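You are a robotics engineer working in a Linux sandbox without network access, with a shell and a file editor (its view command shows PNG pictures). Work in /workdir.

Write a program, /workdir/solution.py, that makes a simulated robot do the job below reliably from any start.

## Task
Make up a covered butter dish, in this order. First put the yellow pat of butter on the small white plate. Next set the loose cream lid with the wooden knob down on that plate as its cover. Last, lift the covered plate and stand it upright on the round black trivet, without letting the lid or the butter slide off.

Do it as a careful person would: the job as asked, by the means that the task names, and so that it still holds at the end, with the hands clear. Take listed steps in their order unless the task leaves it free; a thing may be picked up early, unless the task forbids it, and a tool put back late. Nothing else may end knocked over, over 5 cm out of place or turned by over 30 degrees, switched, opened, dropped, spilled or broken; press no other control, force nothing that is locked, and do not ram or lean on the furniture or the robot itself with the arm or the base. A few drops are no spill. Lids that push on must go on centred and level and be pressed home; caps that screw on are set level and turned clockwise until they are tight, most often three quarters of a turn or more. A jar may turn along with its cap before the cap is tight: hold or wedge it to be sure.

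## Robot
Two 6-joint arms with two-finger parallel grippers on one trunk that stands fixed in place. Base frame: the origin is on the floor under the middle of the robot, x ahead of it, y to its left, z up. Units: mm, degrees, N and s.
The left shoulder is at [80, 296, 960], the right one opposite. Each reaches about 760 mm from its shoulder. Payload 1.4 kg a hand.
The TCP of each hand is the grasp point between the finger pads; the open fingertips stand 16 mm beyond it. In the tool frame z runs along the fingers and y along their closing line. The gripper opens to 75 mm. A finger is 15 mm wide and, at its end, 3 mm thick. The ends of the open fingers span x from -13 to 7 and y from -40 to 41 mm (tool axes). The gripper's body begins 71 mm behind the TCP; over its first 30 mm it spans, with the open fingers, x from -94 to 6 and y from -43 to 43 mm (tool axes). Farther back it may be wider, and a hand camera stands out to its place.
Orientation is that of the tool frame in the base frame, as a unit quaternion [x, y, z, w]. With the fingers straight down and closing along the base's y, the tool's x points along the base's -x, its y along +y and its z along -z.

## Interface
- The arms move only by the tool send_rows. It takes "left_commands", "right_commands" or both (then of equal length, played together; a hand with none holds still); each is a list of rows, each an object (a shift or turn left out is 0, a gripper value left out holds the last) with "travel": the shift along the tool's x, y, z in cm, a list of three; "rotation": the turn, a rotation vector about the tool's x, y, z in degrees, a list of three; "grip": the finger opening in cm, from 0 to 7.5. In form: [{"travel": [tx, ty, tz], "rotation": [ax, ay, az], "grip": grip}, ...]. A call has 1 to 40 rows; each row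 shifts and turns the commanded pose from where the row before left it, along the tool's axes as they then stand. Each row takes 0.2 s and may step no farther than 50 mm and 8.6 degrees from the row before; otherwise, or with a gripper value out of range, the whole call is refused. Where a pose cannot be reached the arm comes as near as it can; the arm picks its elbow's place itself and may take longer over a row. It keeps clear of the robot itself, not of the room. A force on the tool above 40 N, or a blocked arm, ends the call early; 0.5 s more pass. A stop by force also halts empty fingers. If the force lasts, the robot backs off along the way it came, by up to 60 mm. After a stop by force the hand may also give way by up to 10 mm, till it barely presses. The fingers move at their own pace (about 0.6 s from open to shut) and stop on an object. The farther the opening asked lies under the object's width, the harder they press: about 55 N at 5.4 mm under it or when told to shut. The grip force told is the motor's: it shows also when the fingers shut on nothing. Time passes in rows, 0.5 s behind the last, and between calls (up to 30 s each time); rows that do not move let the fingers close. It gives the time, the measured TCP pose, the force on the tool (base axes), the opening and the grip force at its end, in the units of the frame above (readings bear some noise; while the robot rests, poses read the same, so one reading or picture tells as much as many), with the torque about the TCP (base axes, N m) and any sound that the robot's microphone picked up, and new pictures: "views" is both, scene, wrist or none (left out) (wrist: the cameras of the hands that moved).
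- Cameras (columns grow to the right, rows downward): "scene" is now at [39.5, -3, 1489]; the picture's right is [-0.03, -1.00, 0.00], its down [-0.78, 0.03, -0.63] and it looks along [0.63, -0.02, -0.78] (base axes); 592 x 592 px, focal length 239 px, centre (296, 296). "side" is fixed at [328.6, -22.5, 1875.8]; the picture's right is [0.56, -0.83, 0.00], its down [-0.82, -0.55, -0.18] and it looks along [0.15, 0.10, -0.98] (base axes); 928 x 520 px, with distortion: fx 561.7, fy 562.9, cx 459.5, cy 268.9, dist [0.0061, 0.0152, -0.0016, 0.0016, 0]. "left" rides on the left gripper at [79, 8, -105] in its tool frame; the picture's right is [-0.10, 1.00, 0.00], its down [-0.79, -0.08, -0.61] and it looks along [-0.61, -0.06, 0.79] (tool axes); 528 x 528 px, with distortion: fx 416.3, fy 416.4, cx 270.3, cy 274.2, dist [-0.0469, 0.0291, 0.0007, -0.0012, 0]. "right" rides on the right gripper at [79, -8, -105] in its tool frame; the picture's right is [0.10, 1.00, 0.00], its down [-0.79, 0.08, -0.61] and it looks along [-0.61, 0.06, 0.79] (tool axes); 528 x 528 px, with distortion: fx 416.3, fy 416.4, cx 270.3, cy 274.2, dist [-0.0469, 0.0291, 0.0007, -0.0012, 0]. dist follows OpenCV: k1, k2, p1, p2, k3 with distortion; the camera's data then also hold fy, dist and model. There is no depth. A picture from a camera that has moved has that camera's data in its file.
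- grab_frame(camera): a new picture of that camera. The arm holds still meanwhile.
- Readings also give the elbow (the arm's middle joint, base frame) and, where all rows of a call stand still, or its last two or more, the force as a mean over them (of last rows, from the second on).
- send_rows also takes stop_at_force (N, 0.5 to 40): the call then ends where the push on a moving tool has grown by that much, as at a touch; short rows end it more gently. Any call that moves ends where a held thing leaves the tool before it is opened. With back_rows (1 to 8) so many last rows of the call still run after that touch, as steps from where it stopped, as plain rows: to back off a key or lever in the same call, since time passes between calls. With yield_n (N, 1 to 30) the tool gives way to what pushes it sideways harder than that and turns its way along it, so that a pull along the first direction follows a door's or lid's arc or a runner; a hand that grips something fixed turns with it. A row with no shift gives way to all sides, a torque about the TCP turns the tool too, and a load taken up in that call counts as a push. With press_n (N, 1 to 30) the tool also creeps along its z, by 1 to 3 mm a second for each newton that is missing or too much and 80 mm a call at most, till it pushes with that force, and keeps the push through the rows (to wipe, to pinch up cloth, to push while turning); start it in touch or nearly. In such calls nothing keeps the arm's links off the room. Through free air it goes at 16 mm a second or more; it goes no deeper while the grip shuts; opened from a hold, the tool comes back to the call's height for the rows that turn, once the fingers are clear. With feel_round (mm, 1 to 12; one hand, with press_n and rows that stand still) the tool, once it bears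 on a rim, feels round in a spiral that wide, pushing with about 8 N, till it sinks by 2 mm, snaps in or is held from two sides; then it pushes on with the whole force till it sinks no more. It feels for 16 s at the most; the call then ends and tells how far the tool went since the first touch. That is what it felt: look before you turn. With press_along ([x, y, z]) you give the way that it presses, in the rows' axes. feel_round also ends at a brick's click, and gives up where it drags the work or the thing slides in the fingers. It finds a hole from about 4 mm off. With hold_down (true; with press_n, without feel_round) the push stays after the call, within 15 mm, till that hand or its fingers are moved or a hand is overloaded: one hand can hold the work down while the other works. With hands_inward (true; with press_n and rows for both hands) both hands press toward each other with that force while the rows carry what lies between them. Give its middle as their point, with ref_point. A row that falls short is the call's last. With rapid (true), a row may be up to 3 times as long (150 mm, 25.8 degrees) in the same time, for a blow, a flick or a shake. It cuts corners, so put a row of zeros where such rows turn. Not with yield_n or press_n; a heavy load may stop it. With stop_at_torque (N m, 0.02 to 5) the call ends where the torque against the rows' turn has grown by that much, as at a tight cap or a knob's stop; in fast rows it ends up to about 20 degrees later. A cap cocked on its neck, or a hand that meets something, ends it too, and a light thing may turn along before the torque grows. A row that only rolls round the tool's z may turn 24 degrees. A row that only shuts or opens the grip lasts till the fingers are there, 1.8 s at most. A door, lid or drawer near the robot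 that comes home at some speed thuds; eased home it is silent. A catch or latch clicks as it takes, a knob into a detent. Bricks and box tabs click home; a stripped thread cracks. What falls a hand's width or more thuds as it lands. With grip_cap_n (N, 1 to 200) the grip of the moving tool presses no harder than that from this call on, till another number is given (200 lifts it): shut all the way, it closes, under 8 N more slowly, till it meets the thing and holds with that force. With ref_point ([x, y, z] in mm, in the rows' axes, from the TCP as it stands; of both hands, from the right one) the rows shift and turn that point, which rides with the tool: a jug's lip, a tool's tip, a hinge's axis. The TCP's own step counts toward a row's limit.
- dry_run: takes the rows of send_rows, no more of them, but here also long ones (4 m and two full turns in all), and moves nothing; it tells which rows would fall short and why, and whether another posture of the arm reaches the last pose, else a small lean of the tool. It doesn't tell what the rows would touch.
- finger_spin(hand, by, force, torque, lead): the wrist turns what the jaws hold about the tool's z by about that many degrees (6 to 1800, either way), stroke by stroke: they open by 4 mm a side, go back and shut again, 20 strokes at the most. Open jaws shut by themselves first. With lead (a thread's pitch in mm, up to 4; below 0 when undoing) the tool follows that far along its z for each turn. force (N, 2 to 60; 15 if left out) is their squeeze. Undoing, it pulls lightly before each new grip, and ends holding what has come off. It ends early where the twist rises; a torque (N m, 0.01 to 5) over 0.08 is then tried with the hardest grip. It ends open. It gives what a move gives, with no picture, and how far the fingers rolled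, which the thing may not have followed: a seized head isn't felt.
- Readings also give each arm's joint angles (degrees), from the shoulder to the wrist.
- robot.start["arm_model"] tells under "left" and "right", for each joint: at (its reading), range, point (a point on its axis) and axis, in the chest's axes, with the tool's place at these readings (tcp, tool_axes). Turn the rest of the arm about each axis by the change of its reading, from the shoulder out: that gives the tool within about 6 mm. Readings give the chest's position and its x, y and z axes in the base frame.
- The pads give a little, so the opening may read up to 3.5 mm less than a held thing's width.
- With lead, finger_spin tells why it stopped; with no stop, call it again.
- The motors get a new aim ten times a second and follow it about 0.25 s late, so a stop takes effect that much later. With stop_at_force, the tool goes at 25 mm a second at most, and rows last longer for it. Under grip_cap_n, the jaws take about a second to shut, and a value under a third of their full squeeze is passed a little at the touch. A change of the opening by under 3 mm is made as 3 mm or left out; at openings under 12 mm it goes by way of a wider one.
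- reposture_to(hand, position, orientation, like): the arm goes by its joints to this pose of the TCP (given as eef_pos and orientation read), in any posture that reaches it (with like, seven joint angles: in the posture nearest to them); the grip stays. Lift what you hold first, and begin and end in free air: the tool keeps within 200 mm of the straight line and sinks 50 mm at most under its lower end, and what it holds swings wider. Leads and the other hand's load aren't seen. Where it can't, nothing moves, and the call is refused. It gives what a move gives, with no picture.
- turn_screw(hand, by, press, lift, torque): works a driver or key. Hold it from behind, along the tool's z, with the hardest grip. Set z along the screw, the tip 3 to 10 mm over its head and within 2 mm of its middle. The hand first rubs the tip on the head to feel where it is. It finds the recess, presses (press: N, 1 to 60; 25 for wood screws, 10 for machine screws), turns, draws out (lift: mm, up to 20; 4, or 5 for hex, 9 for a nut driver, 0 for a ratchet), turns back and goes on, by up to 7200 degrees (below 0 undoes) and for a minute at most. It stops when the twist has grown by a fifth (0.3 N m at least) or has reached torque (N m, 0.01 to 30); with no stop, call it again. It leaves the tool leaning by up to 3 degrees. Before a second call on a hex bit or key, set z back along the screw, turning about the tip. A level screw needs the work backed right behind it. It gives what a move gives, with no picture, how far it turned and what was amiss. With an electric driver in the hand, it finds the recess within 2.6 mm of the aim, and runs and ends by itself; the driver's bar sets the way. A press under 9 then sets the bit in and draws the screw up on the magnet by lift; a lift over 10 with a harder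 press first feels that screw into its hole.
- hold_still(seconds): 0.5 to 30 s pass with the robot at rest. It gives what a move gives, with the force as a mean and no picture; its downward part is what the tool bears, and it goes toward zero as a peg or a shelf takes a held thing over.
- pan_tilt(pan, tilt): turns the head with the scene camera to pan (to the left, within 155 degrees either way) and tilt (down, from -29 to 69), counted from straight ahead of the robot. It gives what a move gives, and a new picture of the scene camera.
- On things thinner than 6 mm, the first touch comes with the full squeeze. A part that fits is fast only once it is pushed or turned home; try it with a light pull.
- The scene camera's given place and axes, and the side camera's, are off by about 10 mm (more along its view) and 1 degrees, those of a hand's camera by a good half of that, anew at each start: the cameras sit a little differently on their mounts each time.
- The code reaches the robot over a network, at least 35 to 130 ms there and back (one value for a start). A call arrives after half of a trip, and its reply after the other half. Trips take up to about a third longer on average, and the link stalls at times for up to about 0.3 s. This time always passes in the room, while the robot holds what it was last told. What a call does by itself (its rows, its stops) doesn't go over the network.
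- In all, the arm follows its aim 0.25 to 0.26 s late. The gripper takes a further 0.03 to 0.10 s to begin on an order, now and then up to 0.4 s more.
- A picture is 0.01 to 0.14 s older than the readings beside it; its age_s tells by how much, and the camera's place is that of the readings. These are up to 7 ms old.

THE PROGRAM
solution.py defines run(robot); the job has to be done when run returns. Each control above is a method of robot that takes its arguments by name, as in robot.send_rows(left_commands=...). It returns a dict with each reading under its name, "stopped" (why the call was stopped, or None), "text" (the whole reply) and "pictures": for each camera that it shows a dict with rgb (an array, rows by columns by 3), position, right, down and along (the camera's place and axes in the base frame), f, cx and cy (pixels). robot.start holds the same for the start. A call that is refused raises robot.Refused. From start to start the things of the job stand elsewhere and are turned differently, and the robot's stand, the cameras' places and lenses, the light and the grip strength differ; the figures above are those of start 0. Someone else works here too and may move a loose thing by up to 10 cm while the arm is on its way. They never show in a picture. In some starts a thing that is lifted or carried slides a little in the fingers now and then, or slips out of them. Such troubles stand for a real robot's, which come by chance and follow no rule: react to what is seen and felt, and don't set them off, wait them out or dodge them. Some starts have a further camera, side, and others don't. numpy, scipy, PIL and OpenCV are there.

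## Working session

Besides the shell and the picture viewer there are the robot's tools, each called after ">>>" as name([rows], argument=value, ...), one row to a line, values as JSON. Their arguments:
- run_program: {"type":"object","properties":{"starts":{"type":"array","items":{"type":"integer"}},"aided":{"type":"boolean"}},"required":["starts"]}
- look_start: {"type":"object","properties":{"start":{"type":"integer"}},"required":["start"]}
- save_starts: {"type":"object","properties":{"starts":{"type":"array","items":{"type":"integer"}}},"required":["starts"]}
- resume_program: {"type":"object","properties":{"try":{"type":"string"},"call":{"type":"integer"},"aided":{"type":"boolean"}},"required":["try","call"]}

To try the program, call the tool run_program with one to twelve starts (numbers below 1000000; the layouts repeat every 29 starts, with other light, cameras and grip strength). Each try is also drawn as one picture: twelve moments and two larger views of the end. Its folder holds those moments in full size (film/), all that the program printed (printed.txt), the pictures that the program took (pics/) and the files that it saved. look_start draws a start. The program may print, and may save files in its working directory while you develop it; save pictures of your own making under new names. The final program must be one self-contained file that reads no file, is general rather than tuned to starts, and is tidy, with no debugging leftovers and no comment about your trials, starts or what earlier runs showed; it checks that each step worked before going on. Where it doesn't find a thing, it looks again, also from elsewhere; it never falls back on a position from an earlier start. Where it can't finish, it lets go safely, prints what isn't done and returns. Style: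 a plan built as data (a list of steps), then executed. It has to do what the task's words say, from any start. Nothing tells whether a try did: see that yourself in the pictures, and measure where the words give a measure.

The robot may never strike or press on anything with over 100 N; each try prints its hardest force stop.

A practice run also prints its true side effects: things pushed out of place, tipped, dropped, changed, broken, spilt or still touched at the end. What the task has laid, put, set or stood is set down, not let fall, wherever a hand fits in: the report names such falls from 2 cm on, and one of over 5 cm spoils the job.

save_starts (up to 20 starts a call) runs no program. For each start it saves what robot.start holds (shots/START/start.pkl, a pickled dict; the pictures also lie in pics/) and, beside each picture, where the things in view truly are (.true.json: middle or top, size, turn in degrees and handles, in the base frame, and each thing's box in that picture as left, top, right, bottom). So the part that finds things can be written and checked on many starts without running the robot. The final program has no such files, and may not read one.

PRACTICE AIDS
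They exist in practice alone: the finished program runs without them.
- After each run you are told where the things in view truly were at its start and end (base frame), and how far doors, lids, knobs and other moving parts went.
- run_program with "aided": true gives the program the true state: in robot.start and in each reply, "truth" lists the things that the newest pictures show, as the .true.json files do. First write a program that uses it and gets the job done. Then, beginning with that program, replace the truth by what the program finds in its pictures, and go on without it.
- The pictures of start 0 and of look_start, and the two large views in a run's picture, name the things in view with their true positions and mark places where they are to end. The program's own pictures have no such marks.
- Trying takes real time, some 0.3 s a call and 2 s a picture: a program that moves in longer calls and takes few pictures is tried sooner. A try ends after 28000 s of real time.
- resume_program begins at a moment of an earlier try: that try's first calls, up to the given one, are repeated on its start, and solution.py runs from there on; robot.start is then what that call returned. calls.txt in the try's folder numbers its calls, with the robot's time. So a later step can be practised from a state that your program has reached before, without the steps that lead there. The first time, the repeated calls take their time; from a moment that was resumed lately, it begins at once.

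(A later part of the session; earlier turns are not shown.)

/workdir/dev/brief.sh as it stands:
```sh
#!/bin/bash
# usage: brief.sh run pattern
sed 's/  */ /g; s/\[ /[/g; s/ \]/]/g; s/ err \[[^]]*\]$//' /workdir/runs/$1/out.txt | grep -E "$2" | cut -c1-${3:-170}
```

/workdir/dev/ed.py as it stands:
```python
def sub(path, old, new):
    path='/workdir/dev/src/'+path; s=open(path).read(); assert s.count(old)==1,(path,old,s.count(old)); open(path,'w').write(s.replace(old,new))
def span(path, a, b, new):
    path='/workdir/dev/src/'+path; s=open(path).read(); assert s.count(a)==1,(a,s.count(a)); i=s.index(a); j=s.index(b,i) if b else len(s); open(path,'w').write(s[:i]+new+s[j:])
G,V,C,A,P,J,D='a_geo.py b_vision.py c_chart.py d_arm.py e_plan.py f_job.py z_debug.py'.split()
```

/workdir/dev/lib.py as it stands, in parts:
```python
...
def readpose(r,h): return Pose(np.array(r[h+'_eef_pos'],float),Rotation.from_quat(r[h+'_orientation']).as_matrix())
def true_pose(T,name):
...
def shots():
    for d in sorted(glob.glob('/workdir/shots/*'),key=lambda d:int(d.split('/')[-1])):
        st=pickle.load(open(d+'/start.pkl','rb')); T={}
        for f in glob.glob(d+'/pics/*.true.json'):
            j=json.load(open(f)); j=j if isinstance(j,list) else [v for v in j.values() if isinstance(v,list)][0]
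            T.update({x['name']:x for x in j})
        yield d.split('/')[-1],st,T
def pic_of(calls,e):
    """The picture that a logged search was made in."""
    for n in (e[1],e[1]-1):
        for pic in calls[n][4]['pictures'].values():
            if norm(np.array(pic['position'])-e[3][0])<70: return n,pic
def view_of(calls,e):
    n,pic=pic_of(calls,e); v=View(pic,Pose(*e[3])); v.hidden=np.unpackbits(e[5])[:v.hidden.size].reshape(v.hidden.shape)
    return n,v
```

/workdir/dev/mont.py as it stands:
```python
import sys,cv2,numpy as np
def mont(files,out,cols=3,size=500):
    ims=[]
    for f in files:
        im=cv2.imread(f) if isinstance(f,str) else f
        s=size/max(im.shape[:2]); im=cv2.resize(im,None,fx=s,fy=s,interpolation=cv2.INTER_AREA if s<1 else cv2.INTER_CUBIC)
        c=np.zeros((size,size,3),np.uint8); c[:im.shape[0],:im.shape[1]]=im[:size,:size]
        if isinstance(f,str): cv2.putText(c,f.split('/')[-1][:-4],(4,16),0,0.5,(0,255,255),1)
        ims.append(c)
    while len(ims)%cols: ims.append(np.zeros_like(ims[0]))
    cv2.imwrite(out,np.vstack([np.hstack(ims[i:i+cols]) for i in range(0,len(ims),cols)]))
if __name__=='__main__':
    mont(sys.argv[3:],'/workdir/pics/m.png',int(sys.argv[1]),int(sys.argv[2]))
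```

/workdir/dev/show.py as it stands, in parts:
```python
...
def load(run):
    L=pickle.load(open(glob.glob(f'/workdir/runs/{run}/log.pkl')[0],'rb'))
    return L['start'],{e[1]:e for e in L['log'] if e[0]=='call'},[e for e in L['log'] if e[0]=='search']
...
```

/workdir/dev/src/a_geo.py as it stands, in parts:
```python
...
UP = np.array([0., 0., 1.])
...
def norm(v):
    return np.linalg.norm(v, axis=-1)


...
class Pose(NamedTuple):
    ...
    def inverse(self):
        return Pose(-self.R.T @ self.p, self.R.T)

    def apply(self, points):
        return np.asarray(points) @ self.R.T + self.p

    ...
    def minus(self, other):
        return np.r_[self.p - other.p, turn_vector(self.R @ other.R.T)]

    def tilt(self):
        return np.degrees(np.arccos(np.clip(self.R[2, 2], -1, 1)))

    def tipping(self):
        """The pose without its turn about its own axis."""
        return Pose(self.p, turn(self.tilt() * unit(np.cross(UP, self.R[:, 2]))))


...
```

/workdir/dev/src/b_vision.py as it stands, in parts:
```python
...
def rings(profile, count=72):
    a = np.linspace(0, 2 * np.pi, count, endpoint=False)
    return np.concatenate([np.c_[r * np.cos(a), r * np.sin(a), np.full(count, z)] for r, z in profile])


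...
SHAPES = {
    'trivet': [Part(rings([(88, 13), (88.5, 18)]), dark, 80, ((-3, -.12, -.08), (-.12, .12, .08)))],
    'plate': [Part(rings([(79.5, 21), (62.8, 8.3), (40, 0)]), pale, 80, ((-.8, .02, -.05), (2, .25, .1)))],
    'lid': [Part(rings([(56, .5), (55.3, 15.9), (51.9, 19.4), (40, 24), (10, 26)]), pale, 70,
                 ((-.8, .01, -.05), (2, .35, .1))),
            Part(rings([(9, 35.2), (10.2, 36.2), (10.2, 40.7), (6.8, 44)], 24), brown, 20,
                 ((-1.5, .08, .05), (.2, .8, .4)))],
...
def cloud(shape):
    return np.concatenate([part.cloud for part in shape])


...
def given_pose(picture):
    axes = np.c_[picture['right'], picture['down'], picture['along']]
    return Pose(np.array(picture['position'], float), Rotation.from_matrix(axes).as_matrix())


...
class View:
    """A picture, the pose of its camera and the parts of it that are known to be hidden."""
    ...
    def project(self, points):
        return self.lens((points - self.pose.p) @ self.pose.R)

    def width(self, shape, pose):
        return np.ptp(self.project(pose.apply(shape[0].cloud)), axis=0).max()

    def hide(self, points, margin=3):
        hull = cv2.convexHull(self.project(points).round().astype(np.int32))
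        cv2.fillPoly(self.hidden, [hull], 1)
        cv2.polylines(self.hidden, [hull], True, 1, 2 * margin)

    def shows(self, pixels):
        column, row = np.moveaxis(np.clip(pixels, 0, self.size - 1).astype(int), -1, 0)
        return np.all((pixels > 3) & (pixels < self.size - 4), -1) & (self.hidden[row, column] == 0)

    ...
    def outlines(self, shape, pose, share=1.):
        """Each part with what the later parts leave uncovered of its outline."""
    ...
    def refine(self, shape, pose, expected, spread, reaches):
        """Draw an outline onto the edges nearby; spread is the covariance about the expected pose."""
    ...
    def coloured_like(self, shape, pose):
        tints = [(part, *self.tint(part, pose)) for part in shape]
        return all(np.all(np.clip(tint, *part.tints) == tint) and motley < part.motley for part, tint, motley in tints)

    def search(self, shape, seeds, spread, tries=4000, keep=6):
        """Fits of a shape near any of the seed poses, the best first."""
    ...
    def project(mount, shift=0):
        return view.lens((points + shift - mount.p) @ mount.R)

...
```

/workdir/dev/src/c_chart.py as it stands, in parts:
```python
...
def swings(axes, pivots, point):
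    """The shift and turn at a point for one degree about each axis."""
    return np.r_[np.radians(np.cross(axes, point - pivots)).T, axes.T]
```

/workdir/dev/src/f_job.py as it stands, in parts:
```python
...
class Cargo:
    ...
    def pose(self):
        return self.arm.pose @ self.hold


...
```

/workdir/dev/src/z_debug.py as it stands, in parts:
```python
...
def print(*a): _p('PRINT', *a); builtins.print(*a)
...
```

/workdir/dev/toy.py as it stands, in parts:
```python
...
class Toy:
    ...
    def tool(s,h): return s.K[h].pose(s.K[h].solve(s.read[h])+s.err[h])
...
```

```bash
cd /workdir/dev; cat > x4.py <<'E'
from show import *
D=[d for d in pickle.load(open('dish.pkl','rb')) if (d['tilt'] or 0)<=4]
D=[d for i,d in enumerate(D) if d['run']!='011_start14' or i%3==0]
for d in D:
    d['v']=View(d['pic'],Pose(*d['cam'])); d['v'].hidden=d['hidden']; d['pose']=Pose(*d['pose']).tipping(); d['k']='dish'
for run in sorted(glob.glob('/workdir/runs/01[01]_*')):
    run=run.split('/')[-1]; st,calls,S=load(run); cnt={'plate':0,'lid':0}
    for e in S:
        if (e[2],len(e[8])) not in(('plate',1),('lid',2)) or len(e[6])!=1 or e[4][0][1]<.5: continue
        n,v=view_of(calls,e)
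        if calls[n][2]!='grab_frame' or v.width(SHAPES[e[2]],Pose(*e[4][0][0]))<110 or cnt[e[2]]>7: continue
        cnt[e[2]]+=1; D.append(dict(v=v,pose=Pose(*e[4][0][0]).tipping(),k=e[2],run=run,n=n))
    del calls,S
x0={'pr': 79.5, 'pz': 19.6, 'pr0':78,'pz0':20,'pr2': 78.7, 'pz2': 18.2, 'r2': 69.4, 'z2': 10.5,'r2b':58,'z2b':5, 'r3': 40, 'l1': 55.2, 'l1z': 0.5, 'l2': 55.0, 'l2z': 16.2, 'l3': 50.5, 'l3z': 20.8,'l3b':53.3,'l3bz':18.9, 'l4z': 22.7, 'l5z': 26, 'k1': 8.2, 'k1z': 35.2, 'k2': 10.2, 'k2z': 37.0, 'k3z': 40.9, 'k4': 8.6, 'k4z': 42.4}
def shapes(x):
    P=SHAPES['plate'][0]._replace(cloud=rings([(x['pr0'],x['pz0']),(x['pr'],x['pz']),(x['pr2'],x['pz2']),(x['r2'],x['z2']),(x['r2b'],x['z2b']),(x['r3'],0)]))
    L=SHAPES['lid'][0]._replace(cloud=rings([(x['l1'],x['l1z']),(x['l2'],x['l2z']),(x['l3b'],x['l3bz']),(x['l3'],x['l3z']),(40,x['l4z']),(10,x['l5z'])]))
    K=SHAPES['lid'][1]._replace(cloud=rings([(x['k1'],x['k1z']),(x['k2'],x['k2z']),(x['k2'],x['k3z']),(x['k4'],x['k4z'])],24))
    return P,L,K
SP=np.diag([5,5,5,2,2,.1])**2
def ev(x,R=(4,2),keep=False,sh=None):
    P,L,K=sh or shapes(x); out={'dish':[],'lid':[],'plate':[]}
    for d in D:
        if d['k']=='dish':
            off=d['off']*[1,1,0]+[0,0,13.6]; s=[P,L._replace(cloud=L.cloud+off),K._replace(cloud=K.cloud+off)]
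        else: s=[P] if d['k']=='plate' else [L,K]
        f=d['v'].refine(s,d['pose'],d['pose'],SP,R); out[d['k']].append(f.score)
        if keep: d['pose']=f.pose
    if keep: print({k:(len(v),round(np.mean(v),3)) for k,v in out.items()})
    return np.mean(sum(out.values(),[]))
x=dict(x0); t=time.time(); ev(x,(12,8,6,4,3,2),True,SHAPES['plate']+SHAPES['lid']); ev(x,(12,8,6,4,3,2),True)
for it in range(6):
    h=[.7,.6,.5,.4,.3,.3][it]; ev(x,(8,5,3,2),True); best=ev(x)
    for k in x:
        if k in('pr',): continue
        for s in (1,-1):
            y=dict(x); y[k]+=s*h*(3 if k in('r2','r3','r2b') else 1); e=ev(y)
            if e>best+2e-4: x,best=y,e; break
    print(it,round(best,3),{k:round(v,1) for k,v in x.items()},time.time()-t,flush=True)
ev(x,(8,5,3,2),True)
E
timeout 570 python x4.py
```

```text
{'dish': (134, np.float64(0.487)), 'lid': (48, np.float64(0.74)), 'plate': (48, np.float64(0.681))}
{'dish': (134, np.float64(0.598)), 'lid': (48, np.float64(0.731)), 'plate': (48, np.float64(0.7))}
{'dish': (134, np.float64(0.601)), 'lid': (48, np.float64(0.731)), 'plate': (48, np.float64(0.702))}
0 0.661 {'pr': 79.5, 'pz': 19.6, 'pr0': 78.7, 'pz0': 20, 'pr2': 78.0, 'pz2': 18.2, 'r2': 69.4, 'z2': 10.5, 'r2b': 55.9, 'z2b': 5, 'r3': 40, 'l1': 55.2, 'l1z': 0.5, 'l2': 55.0, 'l2z': 16.2, 'l3': 50.5, 'l3z': 20.8, 'l3b': 52.6, 'l3bz': 18.9, 'l4z': 22.7, 'l5z': 26.7, 'k1': 8.2, 'k1z': 35.2, 'k2': 10.2, 'k2z': 37.0, 'k3z': 40.9, 'k4': 9.3, 'k4z': 42.4} 56.988194704055786
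{'dish': (134, np.float64(0.604)), 'lid': (48, np.float64(0.762)), 'plate': (48, np.float64(0.726))}
1 0.664 {'pr': 79.5, 'pz': 19.6, 'pr0': 78.7, 'pz0': 19.4, 'pr2': 78.0, 'pz2': 18.2, 'r2': 69.4, 'z2': 10.5, 'r2b': 54.1, 'z2b': 5, 'r3': 40, 'l1': 55.2, 'l1z': 0.5, 'l2': 55.0, 'l2z': 16.2, 'l3': 50.5, 'l3z': 20.8, 'l3b': 52.6, 'l3bz': 18.9, 'l4z': 22.7, 'l5z': 26.7, 'k1': 8.2, 'k1z': 35.2, 'k2': 10.2, 'k2z': 37.0, 'k3z': 40.3, 'k4': 9.3, 'k4z': 42.4} 111.56959319114685
{'dish': (134, np.float64(0.605)), 'lid': (48, np.float64(0.763)), 'plate': (48, np.float64(0.726))}
2 0.665 {'pr': 79.5, 'pz': 19.6, 'pr0': 78.7, 'pz0': 19.4, 'pr2': 78.0, 'pz2': 18.2, 'r2': 69.4, 'z2': 10.5, 'r2b': 54.1, 'z2b': 5, 'r3': 40, 'l1': 55.2, 'l1z': 0.5, 'l2': 55.0, 'l2z': 16.2, 'l3': 50.0, 'l3z': 20.8, 'l3b': 52.6, 'l3bz': 18.9, 'l4z': 22.7, 'l5z': 26.7, 'k1': 8.7, 'k1z': 35.2, 'k2': 10.2, 'k2z': 37.0, 'k3z': 39.8, 'k4': 9.3, 'k4z': 42.4} 165.24479746818542
{'dish': (134, np.float64(0.604)), 'lid': (48, np.float64(0.771)), 'plate': (48, np.float64(0.726))}
3 0.666 {'pr': 79.5, 'pz': 19.6, 'pr0': 78.7, 'pz0': 19.4, 'pr2': 78.0, 'pz2': 18.2, 'r2': 69.4, 'z2': 10.5, 'r2b': 54.1, 'z2b': 5, 'r3': 40, 'l1': 55.2, 'l1z': 0.5, 'l2': 55.0, 'l2z': 15.8, 'l3': 50.0, 'l3z': 20.8, 'l3b': 52.6, 'l3bz': 18.9, 'l4z': 22.7, 'l5z': 26.7, 'k1': 8.7, 'k1z': 35.2, 'k2': 10.2, 'k2z': 36.6, 'k3z': 39.8, 'k4': 9.3, 'k4z': 42.4} 220.9234344959259
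{'dish': (134, np.float64(0.604)), 'lid': (48, np.float64(0.776)), 'plate': (48, np.float64(0.728))}
4 0.666 {'pr': 79.5, 'pz': 19.6, 'pr0': 78.7, 'pz0': 19.4, 'pr2': 78.0, 'pz2': 18.2, 'r2': 69.4, 'z2': 10.5, 'r2b': 54.1, 'z2b': 5, 'r3': 40, 'l1': 55.2, 'l1z': 0.5, 'l2': 55.0, 'l2z': 15.8, 'l3': 50.0, 'l3z': 20.8, 'l3b': 52.6, 'l3bz': 18.6, 'l4z': 22.7, 'l5z': 26.7, 'k1': 8.7, 'k1z': 35.2, 'k2': 10.2, 'k2z': 36.6, 'k3z': 39.8, 'k4': 9.3, 'k4z': 42.4} 273.82482075691223
{'dish': (134, np.float64(0.604)), 'lid': (48, np.float64(0.778)), 'plate': (48, np.float64(0.727))}
5 0.667 {'pr': 79.5, 'pz': 19.3, 'pr0': 78.7, 'pz0': 19.4, 'pr2': 78.0, 'pz2': 18.2, 'r2': 69.4, 'z2': 10.2, 'r2b': 54.1, 'z2b': 5, 'r3': 40, 'l1': 55.2, 'l1z': 0.5, 'l2': 55.0, 'l2z': 15.8, 'l3': 50.0, 'l3z': 20.8, 'l3b': 52.6, 'l3bz': 18.6, 'l4z': 22.7, 'l5z': 26.7, 'k1': 8.7, 'k1z': 35.2, 'k2': 10.2, 'k2z': 36.6, 'k3z': 39.8, 'k4': 9.3, 'k4z': 42.4} 328.53101229667664
{'dish': (134, np.float64(0.605)), 'lid': (48, np.float64(0.778)), 'plate': (48, np.float64(0.727))}
```

```bash
cd /workdir/dev; cp -r src src_011; cat > x5.py <<'E'
from lib import *
D=[d for d in pickle.load(open('dish.pkl','rb')) if (d['tilt'] or 0)<=4]
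D=[d for i,d in enumerate(D) if d['run']!='011_start14' or i%3==0]
out=[]
for d in D:
    v=View(d['pic'],Pose(*d['cam'])); v.hidden=d['hidden'].copy(); pose=Pose(*d['pose']).tipping()
    off=d['off']*[1,1,0]+[0,0,13.6]; shape=SHAPES['plate']+[p._replace(cloud=p.cloud+off) for p in SHAPES['lid']]
    R=(12,8,6,4,3,2); S=np.diag([5,5,3,1.5,1.5,.1])**2
    f=v.refine(shape,pose,pose,S,R); pose=f.pose; seat=Pose(off,np.eye(3))
    lid=v.refine(SHAPES['lid'],pose@seat,pose@seat,S,R)
    v.hide(lid.pose.apply(cloud(SHAPES['lid'])),3)
    pl=v.refine(SHAPES['plate'],pose,pose,S,R)
    out.append([f.width,f.score,lid.score,pl.score,*(lid.pose.p-pl.pose.p-off),*(pose.p-d['tp'])*((d['tilt'] or 0)==0)])
out=np.array(out)
for a,b in((0,200),(200,290),(290,340),(340,500)):
    o=out[(out[:,0]>a)&(out[:,0]<=b)]; print(a,len(o),o.mean(0)[1:],o.std(0)[4:7])
# head views
res={'plate':[],'lid':[]}
for n,st,T in shots():
    for cam in ('scene',):
        pic=st['pictures'][cam]; v=View(pic,given_pose(pic)); F={}
        for k in SHAPES:
            tp=true_pose(T,k)
            if tp is None: continue
            F[k]=(v.search(SHAPES[k],[tp],np.diag([12,12,12,1.5,1.5,3])**2)[0],tp)
        for k in res:
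            if k in F and 'trivet' in F and F[k][0].score>.5: res[k].append([F[k][0].score,*(F[k][0].pose.p-F[k][1].p)])
for k in res: print(k,len(res[k]),np.mean(res[k],0),np.std(res[k],0))
E
python x5.py
python - <<'E'
from ed import *
sub(V,"rings([(79.5, 21), (62.8, 8.3), (40, 0)])","rings([(79.5, 20.2), (69.4, 11.1), (40, 0)])")
sub(V,"rings([(56, .5), (55.3, 15.9), (51.9, 19.4), (40, 24), (10, 26)])","rings([(55.2, 1.3), (55, 16.6), (50.3, 21.6), (10, 27.5)])")
sub(V,"rings([(9, 35.2), (10.2, 36.2), (10.2, 40.7), (6.8, 44)], 24)","rings([(8.7, 36), (10.2, 37.4), (10.2, 40.6), (9.3, 43.2)], 24)")
E
python x5.py
```

```text
0 26 [ 0.58  0.57  0.53 -1.59  0.32 -1.39 -1.14  0.27 -1.28] [3.16 2.49 2.51]
200 27 [ 0.55  0.74  0.76  2.8  -0.41  0.83  2.07 -0.82 -1.02] [1.16 1.   0.79]
290 29 [ 0.46  0.61  0.59  1.75 -0.41  0.98 -0.37  0.85 -0.69] [1.2  1.31 0.72]
340 52 [ 0.42  0.51  0.58  1.98 -0.32  0.35  0.88 -0.86 -1.38] [2.3  2.15 0.77]
plate 20 [ 0.9   2.07  4.07 -0.57] [ 0.02  7.19 10.46  9.6 ]
lid 14 [ 0.79  6.67  4.2  -4.55] [ 0.06  6.78 10.67  8.32]
0 26 [ 0.63  0.62  0.57 -1.78  0.11 -1.4  -1.15  0.43 -1.4 ] [3.04 2.61 2.43]
200 27 [ 0.68  0.74  0.84 -0.02 -0.39 -0.08  0.45 -0.6  -1.01] [0.7  0.73 0.61]
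290 31 [ 0.58  0.64  0.75 -0.55 -0.28  0.17  0.42  0.68 -1.08] [1.22 0.61 0.75]
340 50 [ 0.53  0.59  0.7   0.2  -0.16 -0.01  1.11 -0.72 -1.42] [1.54 1.45 0.85]
plate 20 [0.9  2.17 4.08 0.11] [ 0.02  7.19 10.46  9.6 ]
lid 14 [ 0.8   4.19  3.34 -2.64] [ 0.05  6.76 10.83  8.83]
```

```bash
cd /workdir/dev; cat > x6.py <<'E'
from show import *
def truth_at(calls,n):
    t=calls[n][4].get('truth'); return {x['name']:x for x in t} if t else {}
H=[]
for run in sorted(glob.glob('/workdir/runs/011_*')):
    run=run.split('/')[-1]; st,calls,S=load(run)
    for e in S:
        if not np.allclose(np.diag(e[7])[:5],16): continue
        n,v=view_of(calls,e); T=truth_at(calls,n); h=calls[n][3]['camera']
        nominal=readpose(st,h).inverse()@given_pose(st['pictures'][h]); tool=v.pose@nominal.inverse()
        tp=true_pose(T,e[2]); tl=true_pose(T,'lid')
        H.append(dict(run=run,n=n,name=e[2],pic=pic_of(calls,e)[1],cam=e[3],hidden=v.hidden,seed=e[6][0],tool=tuple(tool),tp=None if tp is None else tp.p,tl=None if tl is None else tl.p,old=e[4][0],tilt=T.get({'plate':'side plate','butter':'butter pat'}.get(e[2],e[2]),{}).get('tilt')))
pickle.dump(H,open('holds.pkl','wb')); print(len(H))
E
python x6.py; cat > x7.py <<'E'
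from lib import *
H=pickle.load(open('holds.pkl','rb')); last=None
for d in H:
    if d['run']=='011_start14' and d['n']>300: continue
    v=View(d['pic'],Pose(*d['cam'])); v.hidden=d['hidden']; tool=Pose(*d['tool']); name=d['name']
    if last is None or last[0]!=(d['run'],name) or d['n']-last[1]>12:
        hold=tool.inverse()@Pose(*d['seed']); print('--',d['run'],name)
        if name=='plate':
            off=Pose(*d['seed']).R.T@((d['tl']-d['tp'])*[1,1,0]*(d['tilt']<6)+[0,0,13.6]); shape=SHAPES['plate']+[p._replace(cloud=p.cloud+off) for p in SHAPES['lid']]
        else: shape=SHAPES[name]
    last=(d['run'],name),d['n']; pose=tool@hold
    spin=12 if name=='butter' else 1; t=time.time()
    fit=v.refine(shape,pose,pose,np.diag([1.5]*3+[1,1,spin/4])**2,(8,6,4,3,2))
    sw=8*swings(np.eye(3),tool.p,pose.p)
    slid=v.search(shape,[pose],sw@sw.T+np.diag([4,4,4,1,1,spin])**2,12000,10)[0]
    f=slid if slid.score>fit.score+.08 else fit
    if f.score>.33: hold=tool.inverse()@f.pose
    e=lambda f:'' if d['tp'] is None else (f.pose.p-d['tp']).round().astype(int)
    print(d['n'],f"t{d['tilt']} tight {fit.score:.2f} {fit.pose.tilt():.0f}",e(fit),f"wide {slid.score:.2f} {slid.pose.tilt():.0f}",e(slid),'W' if f is slid else '')
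E
python x7.py | sed 's/  */ /g; s/\[ /[/g' | paste -sd'|' | sed 's/|--/\n--/g'
```

```text
126
-- 011_start10 butter|26 tNone tight 0.59 0 [5 -3 1] wide 0.64 0 [5 -2 1] |29 tNone tight 0.51 1 [5 -2 2] wide 0.53 1 [5 -1 2] |32 tNone tight 0.54 1 [5 -3 2] wide 0.54 0 [5 -3 2] |35 tNone tight 0.65 1 [5 -2 2] wide 0.66 1 [5 -2 2] |40 tNone tight 0.66 0 [6 -3 1] wide 0.67 1 [7 -3 1] 
-- 011_start10 lid|73 t0 tight 0.70 1 [5 -7 -1] wide 0.70 1 [5 -7 -1] |76 t0 tight 0.74 1 [7 -9 -1] wide 0.75 1 [7 -9 -1] |79 t1 tight 0.58 0 [7 -9 -2] wide 0.58 0 [7 -9 -2] |82 t1 tight 0.72 1 [6 -9 -2] wide 0.73 1 [6 -9 -2] 
-- 011_start10 plate|112 t1 tight 0.52 1 [8 -8 -5] wide 0.59 2 [10 -8 -5] |115 t0 tight 0.56 1 [10 -12 -8] wide 0.59 1 [11 -12 -8] |118 t0 tight 0.54 1 [11 -14 -9] wide 0.55 1 [12 -14 -9] |121 t2 tight 0.56 1 [9 -16 -9] wide 0.58 1 [9 -16 -9] |124 t3 tight 0.53 1 [6 -14 -1] wide 0.55 1 [6 -14 -1] |131 t3 tight 0.52 1 [6 -10 -1] wide 0.53 1 [8 -10 -2] 
-- 011_start14 butter|34 tNone tight 0.57 0 [2 2 4] wide 0.66 2 [2 3 4] W|37 tNone tight 0.64 2 [2 5 4] wide 0.67 3 [3 6 4] |40 tNone tight 0.58 1 [1 5 2] wide 0.74 7 [0 2 0] W|43 tNone tight 0.70 1 [3 2 -1] wide 0.82 2 [4 2 -1] W|47 tNone tight 0.48 1 [7 1 0] wide 0.74 8 [10 0 -3] W
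-- 011_start14 butter|84 tNone tight 0.46 0 [5 0 -1] wide 0.60 8 [5 -1 2] W|87 tNone tight 0.58 7 [3 -4 0] wide 0.62 1 [3 -1 -1] |90 tNone tight 0.55 7 [4 -3 2] wide 0.57 6 [3 -2 2] 
-- 011_start14 lid|123 t0 tight 0.74 1 [1 1 -1] wide 0.76 1 [1 1 -1] |126 t1 tight 0.70 1 [1 -2 -1] wide 0.72 1 [1 -2 -1] |129 t1 tight 0.65 1 [3 -1 -1] wide 0.65 1 [2 -1 0] |132 t1 tight 0.75 1 [2 0 -1] wide 0.75 1 [2 0 -1] 
-- 011_start14 plate|168 t16 tight 0.21 0 [4 4 23] wide 0.48 18 [-1 -1 -5] W|171 t19 tight 0.31 19 [1 0 -4] wide 0.44 23 [-4 -3 -7] W|174 t21 tight 0.27 23 [-4 2 -6] wide 0.46 23 [-5 4 -9] W|179 t18 tight 0.22 23 [-5 2 -11] wide 0.40 22 [-9 -1 -9] W|181 t12 tight 0.19 23 [-12 0 -15] wide 0.53 17 [-9 0 -6] W|183 t18 tight 0.20 17 [-5 2 3] wide 0.44 20 [-2 2 -5] W|187 t4 tight 0.17 20 [-7 0 -24] wide 0.50 5 [1 -2 -7] W
-- 011_start14 plate|219 t1 tight 0.54 1 [5 -4 -4] wide 0.55 1 [5 -4 -4] |221 t2 tight 0.56 1 [4 -5 -6] wide 0.58 2 [2 -5 -6] |223 t1 tight 0.62 1 [4 -5 -7] wide 0.62 1 [4 -5 -7] |226 t1 tight 0.57 1 [4 -5 -6] wide 0.57 1 [3 -5 -6] 
-- 011_start14 plate|255 t1 tight 0.52 1 [5 -3 -5] wide 0.53 1 [5 -3 -5] |257 t1 tight 0.53 1 [3 -5 -6] wide 0.53 1 [4 -6 -6] |259 t1 tight 0.51 1 [4 -4 -6] wide 0.52 1 [4 -4 -6] 
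-- 011_start14 plate|284 t1 tight 0.55 1 [3 -5 -5] wide 0.55 1 [3 -5 -5] |286 t2 tight 0.46 2 [3 -6 -4] wide 0.47 2 [4 -6 -4] |289 t4 tight 0.53 4 [4 -3 -5] wide 0.53 4 [4 -3 -5] 
-- 011_start17 butter|27 tNone tight 0.33 1 [1 -2 1] wide 0.69 7 [0 -3 0] W|30 tNone tight 0.71 2 [0 -5 1] wide 0.72 2 [0 -5 1] |33 tNone tight 0.72 0 [0 -6 1] wide 0.72 0 [-1 -6 1] |37 tNone tight 0.64 0 [-1 -7 0] wide 0.63 0 [-2 -7 1] 
-- 011_start17 lid|71 t0 tight 0.42 1 [-10 7 2] wide 0.71 1 [-11 7 2] W|74 t1 tight 0.67 1 [-11 4 2] wide 0.68 1 [-11 4 2] |77 t1 tight 0.51 0 [-9 6 5] wide 0.33 8 [-8 5 6] |84 t1 tight 0.73 0 [-9 5 7] wide 0.73 0 [-9 5 7] 
-- 011_start17 plate|114 t3 tight 0.40 1 [-5 4 -3] wide 0.59 4 [-6 4 -5] W|117 t2 tight 0.54 2 [-5 2 -6] wide 0.56 2 [-6 2 -5] |120 t3 tight 0.51 2 [-5 3 -5] wide 0.41 3 [-4 3 -2] |123 t3 tight 0.52 3 [-3 4 -1] wide 0.52 3 [-4 4 -1] |126 t2 tight 0.56 2 [-5 7 2] wide 0.57 2 [-5 6 2] 
-- 011_start17 plate|183 t4 tight 0.26 1 [-6 11 4] wide 0.68 4 [-6 8 -1] W|185 t2 tight 0.67 2 [-6 6 -1] wide 0.68 2 [-6 6 -1] |187 t1 tight 0.73 1 [-5 5 -2] wide 0.74 1 [-5 5 -2] |189 t3 tight 0.69 2 [-5 5 -2] wide 0.69 2 [-5 5 -2] |193 t2 tight 0.63 1 [-4 2 -2] wide 0.62 1 [-4 2 -2] 
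-- 011_start17 lid|226 t1 tight 0.54 0 [-1 2 -1] wide 0.56 0 [-1 2 -1] |229 t0 tight 0.58 1 [-2 5 0] wide 0.33 13 [0 6 0] |234 t0 tight 0.73 1 [-1 3 -1] wide 0.75 1 [-2 3 -1] 
-- 011_start17 plate|269 t3 tight 0.34 1 [-8 5 2] wide 0.43 4 [-4 4 -5] W|272 t2 tight 0.41 3 [-2 2 -7] wide 0.37 2 [-1 2 -7] |275 t1 tight 0.38 2 [-2 3 -7] wide 0.44 1 [-1 2 -6] |278 t1 tight 0.37 1 [-4 5 0] wide 0.38 1 [-4 5 -1] |284 t1 tight 0.41 1 [-4 7 1] wide 0.42 1 [-3 7 1] 
-- 011_start2 butter|30 tNone tight 0.59 1 [0 -2 5] wide 0.75 16 [3 -5 -3] W|33 tNone tight 0.76 16 [6 0 -4] wide 0.79 17 [6 0 -4] |36 tNone tight 0.74 16 [9 2 -2] wide 0.76 17 [10 3 -3] |39 tNone tight 0.59 17 [7 8 -2] wide 0.74 17 [4 5 -1] W|42 tNone tight 0.71 18 [0 0 -3] wide 0.72 18 [0 -1 -2] 
-- 011_start2 lid|79 t0 tight 0.74 0 [-11 4 0] wide 0.75 0 [-11 4 0] |82 t0 tight 0.73 0 [-11 0 2] wide 0.73 0 [-11 0 2] |85 t1 tight 0.69 1 [-11 1 2] wide 0.70 1 [-11 1 2] |88 t1 tight 0.81 1 [-10 2 1] wide 0.81 1 [-10 2 1] 
-- 011_start2 plate|118 t2 tight 0.68 2 [-12 3 -2] wide 0.68 2 [-11 3 -2] |121 t2 tight 0.68 2 [-9 2 4] wide 0.68 2 [-9 2 4] |124 t1 tight 0.72 1 [-9 2 5] wide 0.72 1 [-9 2 5] |127 t1 tight 0.70 2 [-8 3 5] wide 0.50 5 [-7 -4 6] |130 t2 tight 0.73 1 [-9 1 6] wide 0.72 1 [-8 1 6] 
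-- 011_start5 butter|27 tNone tight 0.78 1 [-3 -1 3] wide 0.79 1 [-3 -1 3] |30 tNone tight 0.80 1 [-2 2 3] wide 0.80 1 [-2 3 3] |33 tNone tight 0.65 1 [-2 1 2] wide 0.66 1 [-2 1 2] |38 tNone tight 0.67 0 [-1 1 1] wide 0.67 1 [-1 2 1] 
-- 011_start5 lid|71 t0 tight 0.75 0 [-6 5 -1] wide 0.76 0 [-6 5 -1] |74 t1 tight 0.75 1 [-4 2 1] wide 0.75 1 [-4 2 1] |77 t0 tight 0.67 0 [-3 1 1] wide 0.67 0 [-3 1 1] |80 t0 tight 0.81 1 [-3 2 1] wide 0.81 1 [-3 2 1] 
-- 011_start5 plate|112 t1 tight 0.59 1 [-4 1 -4] wide 0.59 1 [-3 1 -4] |115 t1 tight 0.51 1 [-4 1 -5] wide 0.52 1 [-4 1 -5] |118 t0 tight 0.67 2 [-8 3 -28] wide 0.67 2 [-8 3 -28] |121 t1 tight 0.53 3 [-8 5 -30] wide 0.54 3 [-8 5 -30] |124 t3 tight 0.65 3 [-4 0 -2] wide 0.65 3 [-4 0 -2] |129 t0 tight 0.67 1 [-2 -1 0] wide 0.66 1 [-2 -1 0] 
-- 011_start8 butter|30 tNone tight 0.72 1 [-3 -10 1] wide 0.76 2 [-2 -10 1] |33 tNone tight 0.51 1 [-1 -9 2] wide 0.55 1 [0 -9 1] |36 tNone tight 0.65 2 [0 -9 4] wide 0.68 2 [0 -9 4] |39 tNone tight 0.57 1 [-1 -9 4] wide 0.60 0 [0 -9 4] 
-- 011_start8 lid|69 t1 tight 0.67 1 [0 -4 1] wide 0.67 1 [0 -4 1] |72 t0 tight 0.69 1 [-1 -4 -1] wide 0.68 1 [-1 -5 -1] |75 t1 tight 0.63 1 [-1 -4 -3] wide 0.64 1 [-1 -4 -3] |80 t0 tight 0.55 1 [2 -3 1] wide 0.56 1 [2 -3 1] 
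-- 011_start8 plate|109 t2 tight 0.62 2 [4 -3 -6] wide 0.64 2 [4 -3 -6] |112 t1 tight 0.56 2 [5 1 0] wide 0.58 2 [4 1 1] |115 t1 tight 0.62 2 [5 0 3] wide 0.63 2 [5 0 3] |118 t1 tight 0.54 1 [3 0 2] wide 0.54 1 [2 0 2] |123 t1 tight 0.54 1 [2 -2 0] wide 0.55 1 [2 -2 0] 
```

```bash
cd /workdir/dev; ./brief.sh 011_start5 '^1(1[0-9]|2[0-9]) ' 150 | grep -v ' fit '; python - <<'E'
from show import *
st,calls,S=load('011_start5')
for n in (112,115,116,118,119,121,124):
    t=calls[n][4].get('truth'); print(n,calls[n][2],[ {k:x[k] for k in x if k not in('box',)} for x in (t or []) if x['name'] in('side plate',)])
E
```

```text
110 grip (0, 200) 2.2 58.7 t 160.5
110 == carry ['stand the covered plate on the trivet']
111 move l [350 208 966] by [0 0 37] err [1.2 0.4 -0.1] 0.1 F [-0.1 0.9 -9.4] w 2.2 m52
113 note trivet 0.86 [788.3 166.4 909.7] inn [0. -0.4 0.4] 0.4 -true [-5.7 -1.6 -0.3]
113 note trivet 0.45 [793.2 167. 933.] ASKEW inn [4.8 0.7 23.3] 3.0 -true [-0.8 -1. 23.]
113 hold [-0.9 -23.5 80.] up [1.7 -48.6 -30.3] at [427.7 185.4 942.4] tilt 1.7 (1) -true [-4.3 -0.6 -3.6] True
114 move l [470 189 966] by [120 13 0] err [-0.9 -1.1 -0.5] 0.3 F [-7.3 -1.4 -3.5] w 2.2 m92
116 note trivet 0.86 [784.7 163.2 909.8] inn [-12.8 -7. -20.6] 0.2 -true [-9.3 -4.8 -0.2]
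116 note trivet 0.41 [788.1 164.7 909.3] inn [8.7 2.9 29.5] 2.9 -true [-5.9 -3.3 -0.7]
116 hold [-1.5 -25.3 81.7] up [1.8 -47.7 -31.7] at [543.7 167.7 923.6] tilt 1.6 (1) -true [-7.3 -1.3 -22.4] True
117 move l [585 178 959] by [120 18 9] err [0.5 0. -0.] 0.4 F [-4.9 -0.2 -3.8] w 2.2 m83
119 held 0.60 inn [6.5 1.6 24.5] shift [0. 0. 0.]
119 note trivet 0.86 [787.9 164.5 909.3] inn [-0.1 -0.2 0.] 0.3 -true [-6.1 -3.5 -0.7]
119 hold [-1.8 -26.4 83.2] up [2. -47. -32.7] at [667.6 160.6 933.8] tilt 1.2 (0) -true [-4.4 0.6 -26.2] True
120 move l [706 177 969] by [118 22 11] err [-0.5 -0.2 0.] 0.2 F [-12.2 -1.6 -5.2] w 2.2 m40
122 held 0.62 inn [7.5 -0.6 28.6] shift [1.7 -0.8 22.6]
122 note trivet 0.85 [785.1 164.5 909.6] inn [-0.9 -0. -1.7] 0.2 -true [-8.9 -3.5 -0.4]
122 note trivet 0.66 [786.4 167.3 909.7] inn [-1.2 6.7 -2.9] 1.3 -true [-7.6 -0.7 -0.3]
122 hold [-1.2 -26. 84.3] up [0.6 -47.1 -32.7] at [792.6 159.7 971.9] tilt 3.3 (1) -true [0.6 -1.3 -0.1] True
123 move l [703 181 970] by [-6 7 -24] err [1.3 -0.5 4.7] 0.4 F [1.1 0.4 0.] w 2.2 m41
125 held 0.66 inn [2.2 -1.2 0.8] shift [0. -0.4 0.3]
125 note trivet 0.79 [786.5 166.6 909.7] inn [0.2 -1. -0.9] 0.1 -true [-7.5 -1.4 -0.3]
125 note trivet 0.68 [786.5 166.6 909.7] inn [-0.4 0.1 0.3] 0.1 -true [-7.5 -1.4 -0.3]
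125 hold [-1.2 -23.6 81.] up [1.1 -49. -29.6] at [784.1 167. 949.2] tilt 3.2 (3) -true [-3.9 -2. -0.8] True
126 move l [706 180 960] by [1 0 -15] err [-1.6 0.9 -5.4] 1.1 F [10. 0.4 -1.8] w 2.2 m47
127 move l [706 180 960] by [2 -1 5] err [-0.7 -0.5 -3.8] 0.6 F [-2.1 -1.1 -3.9] w 2.2 m47
128 move l [706 180 960] by [1 0 4] err [0.2 -0.2 -2.2] 0.3 F [1.1 -0.7 -4.] w 2.2 m47
112 grab_frame [{'name': 'side plate', 'centre': [432.0, 186.0, 956.0], 'size': [160.0, 158.0, 20.0], 'yaw': 162.0, 'tilt': 1, 'foot_top_z': [944.0, 967.0]}]
115 grab_frame [{'name': 'side plate', 'centre': [551.0, 169.0, 956.0], 'size': [160.0, 158.0, 20.0], 'yaw': 165.0, 'tilt': 1, 'foot_top_z': [944.0, 967.0]}]
116 grab_frame [{'name': 'side plate', 'centre': [551.0, 169.0, 956.0], 'size': [160.0, 158.0, 20.0], 'yaw': 165.0, 'tilt': 1, 'foot_top_z': [944.0, 967.0]}]
118 grab_frame [{'name': 'side plate', 'centre': [672.0, 160.0, 970.0], 'size': [160.0, 158.0, 20.0], 'yaw': 167.0, 'tilt': 0, 'foot_top_z': [960.0, 981.0]}]
119 grab_frame [{'name': 'side plate', 'centre': [672.0, 160.0, 970.0], 'size': [160.0, 158.0, 20.0], 'yaw': 167.0, 'tilt': 0, 'foot_top_z': [960.0, 981.0]}]
121 grab_frame [{'name': 'side plate', 'centre': [792.0, 161.0, 982.0], 'size': [160.0, 158.0, 20.0], 'yaw': 170.0, 'tilt': 1, 'foot_top_z': [970.0, 995.0]}]
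124 grab_frame [{'name': 'side plate', 'centre': [788.0, 169.0, 960.0], 'size': [160.0, 158.0, 20.0], 'yaw': 169.0, 'tilt': 3, 'foot_top_z': [945.0, 975.0]}]
```

```bash
cd /workdir/dev; cat > x8.py <<'E'
from show import *
def truth_at(calls,n):
    t=calls[n][4].get('truth'); return {x['name']:x for x in t} if t else {}
out=[]; rng=np.random.default_rng(0)
for run in sorted(glob.glob('/workdir/runs/01[01]_*')):
    run=run.split('/')[-1]; st,calls,S=load(run)
    for e in S:
        if len(e[6]) not in(1,6) or np.allclose(np.diag(e[7])[:5],16) or np.allclose(np.diag(e[7])[:3],49): continue
        n,v=view_of(calls,e); T=truth_at(calls,n); name=e[2]
        if calls[n][2]!='grab_frame' or (run=='011_start14' and n>300): continue
        tp=true_pose(T,name); tl=true_pose(T,'lid'); seeds=[Pose(*s) for s in e[6]]; shape=SHAPES[name]
        if name=='plate' and len(e[8])==3:
            if tl is None or tp is None: continue
            off=seeds[0].R.T@((tl.p-tp.p+rng.normal(size=3)*1.5)*[1,1,0]+[0,0,13.6]); shape=shape+[p._replace(cloud=p.cloud+off) for p in SHAPES['lid']]; name='dish'
        f=v.search(shape,seeds,e[7])[0]; m=f.pose.minus(seeds[0])[:5]; m[3:]=np.degrees(np.cross(UP,f.pose.R[:,2]))[:2]
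        pts=np.concatenate([v.shows(v.project(f.pose.apply(p))) for _,p,_ in v.outlines(shape,f.pose)])
        out.append(dict(run=run,n=n,name=name,score=f.score,width=f.width,col=v.coloured_like(shape,f.pose),inn=m,err=None if tp is None else f.pose.p-tp.p,shown=pts.mean(),sure=np.trace(e[7][:3,:3])**.5,cam=calls[n][3]['camera']))
pickle.dump(out,open('near.pkl','wb'))
for name in('trivet','plate','dish','lid','butter'):
    o=[d for d in out if d['name']==name]; print(name,len(o),np.percentile([d['score'] for d in o],[5,10,25,50,75]))
    for d in o:
        if d['score']<.52 or norm(d['inn'][:3])>12 and d['sure']<15 or not d['col'] and d['width']<80: print('  ',d['run'][1:3],d['run'][9:],d['n'],f"{d['score']:.2f} w{d['width']:.0f} sh{d['shown']:.2f} s{d['sure']:.0f}",'' if d['col'] else 'COL',d['inn'].round().astype(int),None if d['err'] is None else d['err'].round().astype(int))
E
python x8.py | sed 's/  */ /g; s/\[ /[/g'
```

```text
trivet 97 [0.04 0.15 0.37 0.72 0.84]
 11 10 53 0.80 w108 sh0.99 s13 [7 1 27 -2 -2] [10 -2 27]
 11 10 112 0.00 w126 sh0.00 s8 [0 0 0 0 0] [5 -7 -2]
 11 10 115 0.00 w161 sh0.00 s9 [0 0 0 0 0] [5 -7 -2]
 11 10 118 0.00 w200 sh0.00 s10 [0 0 0 0 0] [5 -7 -2]
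 11 10 140 0.24 w289 sh0.65 s6 [-1 3 -3 0 0] [0 -7 -5]
 11 14 168 0.04 w213 sh0.04 s7 [-2 0 -5 0 0] [-2 -8 -7]
 11 14 172 0.40 w102 sh0.62 s6 [2 1 8 0 0] [-51 -2 6]
 11 14 171 0.18 w257 sh0.14 s8 [3 3 7 0 0] [-49 0 4]
 11 14 175 0.31 w102 sh0.84 s6 [-1 -2 -6 1 -1] [-144 8 -8]
 11 17 114 0.28 w144 sh0.16 s7 [-2 1 -7 0 1] [-8 10 -8]
 11 17 117 0.00 w177 sh0.00 s8 [0 0 0 0 0] [-6 9 -1]
 11 17 120 0.26 w238 sh0.20 s7 COL [-1 0 -1 0 0] [-7 10 -2]
 11 17 135 0.23 w270 sh0.78 s6 [-3 1 -4 0 0] [-9 9 -4]
 11 17 269 0.09 w142 sh0.14 s7 [-3 -1 -9 0 1] [-9 10 -10]
 11 17 273 0.12 w99 sh0.07 s6 [0 0 1 0 0] [-6 11 0]
 11 17 272 0.04 w172 sh0.04 s8 [-1 0 -2 0 0] [-6 11 -3]
 11 17 275 0.12 w231 sh0.05 s6 [0 0 -1 0 0] [-7 11 -1]
 11 17 293 0.26 w272 sh0.74 s6 [-4 2 -6 0 0] [-11 11 -7]
 11 2 121 0.25 w200 sh0.20 s7 [0 1 0 0 0] [-11 0 2]
 11 2 124 0.18 w268 sh0.23 s6 [-3 -1 -6 0 -1] [-15 -1 -4]
 11 2 137 0.31 w284 sh0.72 s6 [-4 -3 -7 0 0] [-13 -3 -5]
 11 5 112 0.45 w146 sh0.51 s8 COL [5 1 23 0 -3] [-1 -1 23]
 11 5 115 0.41 w183 sh0.39 s10 COL [9 3 30 -1 -3] [-1 -2 29]
 11 5 118 0.15 w245 sh0.17 s8 [3 0 12 0 -1] [-3 -4 12]
 11 5 129 0.36 w387 sh0.39 s6 [-3 -1 -4 0 -1] [-11 -3 -4]
 11 5 137 0.25 w270 sh0.76 s6 [-3 -1 -3 0 -1] [-12 -3 -3]
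 11 8 109 0.46 w181 sh0.31 s7 COL [-1 -6 -8 0 1] [0 -5 -11]
 11 8 112 0.14 w215 sh0.14 s7 [0 -1 0 0 0] [1 0 -2]
 11 8 118 0.48 w353 sh0.46 s6 [-3 -2 2 1 -1] [-2 -1 0]
 11 8 123 0.37 w352 sh0.47 s6 [-2 -3 -4 0 0] [-3 -3 -6]
 11 8 132 0.31 w253 sh0.86 s6 [-2 0 -3 1 0] [-3 0 -5]
plate 134 [0. 0.03 0.5 0.69 0.76]
 11 10 26 0.00 w0 sh0.00 s10 [0 0 0 0 0] [4 -1 1]
 11 10 29 0.00 w11558 sh0.00 s9 [0 0 0 0 0] [4 -2 2]
 11 10 32 0.03 w12058 sh0.01 s7 [1 0 1 0 0] [5 -2 3]
 11 10 73 0.00 w23929 sh0.00 s6 [0 0 0 0 0] [6 -9 0]
 11 10 76 0.03 w23929 sh0.01 s6 [0 0 -1 0 0] [7 -10 0]
 11 10 79 0.18 w581 sh0.10 s7 [-1 2 -2 0 0] [7 -9 -1]
 11 10 82 0.31 w582 sh0.15 s6 [0 3 -1 0 0] [8 -9 -1]
 11 14 34 0.00 w11425 sh0.00 s10 [0 0 0 0 0] [-2 3 5]
 11 14 38 0.51 w102 sh0.85 s6 [-1 1 1 0 -1] [-3 3 5]
 11 14 37 0.00 w11848 sh0.00 s9 [0 0 0 0 0] [-3 2 4]
 11 14 40 0.10 w4954 sh0.05 s7 [1 1 1 0 0] [2 4 6]
 11 14 44 0.50 w102 sh0.81 s6 [0 1 0 0 1] [3 2 4]
 11 14 48 0.47 w102 sh0.82 s6 [0 0 0 0 0] [2 4 1]
 11 14 123 0.00 w4357 sh0.00 s6 [0 0 0 0 0] [2 -1 -1]
 11 14 126 0.21 w689 sh0.10 s6 [0 1 0 0 0] [2 -1 -1]
 11 17 27 0.05 w901 sh0.03 s8 [2 -1 0 0 0] [-2 -4 0]
 11 17 71 0.07 w854 sh0.05 s6 [2 0 3 0 0] [-3 4 4]
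 11 17 74 0.24 w621 sh0.11 s6 [1 -2 2 1 1] [-4 2 3]
 11 17 77 0.21 w658 sh0.09 s7 [-1 -1 4 0 0] [-6 4 5]
 11 17 84 0.28 w575 sh0.56 s7 [9 1 9 0 0] [4 6 10]
 11 17 226 0.28 w585 sh0.14 s6 [5 -4 -1 0 -1] [-1 3 -1]
 11 17 229 0.37 w529 sh0.19 s6 [4 -3 0 0 0] [-2 5 -1]
 11 17 234 0.45 w550 sh0.23 s6 [4 -5 -1 0 -1] [-2 3 -2]
 11 2 30 0.00 w11766 sh0.00 s9 [0 0 0 0 0] [-5 0 4]
 11 2 33 0.00 w4844 sh0.00 s8 [0 0 0 0 0] [-4 -2 4]
 11 2 79 0.00 w10854 sh0.00 s6 [0 0 0 0 0] [-9 1 1]
 11 2 82 0.14 w827 sh0.07 s6 [0 1 0 0 0] [-10 2 1]
 11 5 27 0.00 w23929 sh0.00 s9 [0 0 0 0 0] [-4 1 3]
 11 5 30 0.03 w23929 sh0.01 s7 [0 0 1 0 0] [-4 0 2]
 11 5 38 0.42 w556 sh0.75 s5 [-4 -5 6 -1 0] [-6 -2 8]
 11 5 71 0.00 w11805 sh0.00 s6 [0 0 0 0 0] [-3 0 1]
 11 5 74 0.08 w1228 sh0.04 s6 [0 3 0 0 0] [-3 3 0]
 11 8 30 0.00 w11887 sh0.00 s9 [0 0 0 0 0] [-7 -11 2]
 11 8 69 0.00 w10970 sh0.00 s6 [0 0 0 0 0] [-1 -4 1]
 11 8 72 0.03 w12083 sh0.01 s6 [0 0 0 0 0] [0 -4 1]
dish 77 [0.42 0.47 0.52 0.58 0.66]
 11 10 105 0.40 w345 sh0.84 s6 [5 1 -1 0 -1] [13 -8 -1]
 11 10 108 0.52 w380 sh0.83 s6 [4 0 -1 0 -1] [12 -8 -2]
 11 14 158 0.52 w329 sh0.88 s6 [3 -6 -2 -1 0] [5 -5 -4]
 11 14 163 0.43 w350 sh0.83 s6 [8 -5 0 0 1] [-4 -2 -2]
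 11 14 194 0.59 w258 sh0.92 s13 [-23 0 0 0 -1] [4 -1 -2]
 11 14 201 0.51 w250 sh0.92 s6 [-5 -4 -2 -1 0] [3 -6 -5]
 11 14 211 0.47 w329 sh0.88 s6 [3 -4 -1 0 0] [8 -5 -5]
 11 14 242 0.50 w299 sh0.91 s6 [2 0 -3 -1 0] [6 -6 -7]
 11 14 250 0.44 w346 sh0.90 s6 [3 1 -1 0 0] [8 -5 -5]
 11 14 265 0.48 w246 sh0.94 s11 [4 0 1 0 0] [8 -4 -3]
 11 14 277 0.50 w326 sh0.89 s6 [1 -3 -2 0 1] [5 -9 -6]
 11 14 280 0.50 w352 sh0.91 s6 [1 -1 0 0 0] [6 -7 -4]
 11 17 108 0.52 w328 sh0.84 s6 [-1 -3 1 0 0] [-4 4 -1]
 11 17 135 0.48 w243 sh0.94 s11 [-9 -4 2 0 -1] [2 6 1]
 11 17 148 0.51 w320 sh0.86 s6 [2 -3 0 0 0] [-3 8 0]
 11 17 158 0.41 w302 sh0.86 s6 [3 0 0 0 0] [-3 10 -1]
 11 17 162 0.41 w314 sh0.86 s6 [4 -3 1 1 0] [-2 7 0]
 11 17 172 0.50 w300 sh0.89 s6 [1 -3 1 1 0] [-5 7 1]
 11 17 175 0.47 w319 sh0.86 s6 [2 -4 0 0 0] [-4 6 -1]
 11 17 178 0.42 w345 sh0.84 s6 [4 -3 1 1 0] [-2 7 0]
 11 17 293 0.50 w240 sh0.92 s11 [3 -1 1 0 0] [-1 8 0]
 11 8 93 0.66 w135 sh1.00 s7 [-3 5 -12 0 -1] [-2 3 -12]
 11 8 100 0.44 w281 sh0.96 s6 [2 0 0 0 1] [4 -2 -1]
lid 56 [0.65 0.7 0.76 0.81 0.84]
butter 35 [0.49 0.5 0.62 0.65 0.68]
 11 10 47 0.50 w88 sh1.00 s11 [-3 -1 1 0 0] [5 -4 2]
 11 14 56 0.48 w82 sh1.00 s11 [-3 4 -1 0 0] [6 2 0]
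 11 14 69 0.51 w104 sh1.00 s6 [0 -1 2 0 0] [4 -1 2]
 11 14 76 0.48 w117 sh1.00 s6 [0 0 2 0 0] [4 -1 1]
 11 14 80 0.50 w133 sh1.00 s5 [0 1 0 0 0] [4 0 0]
```

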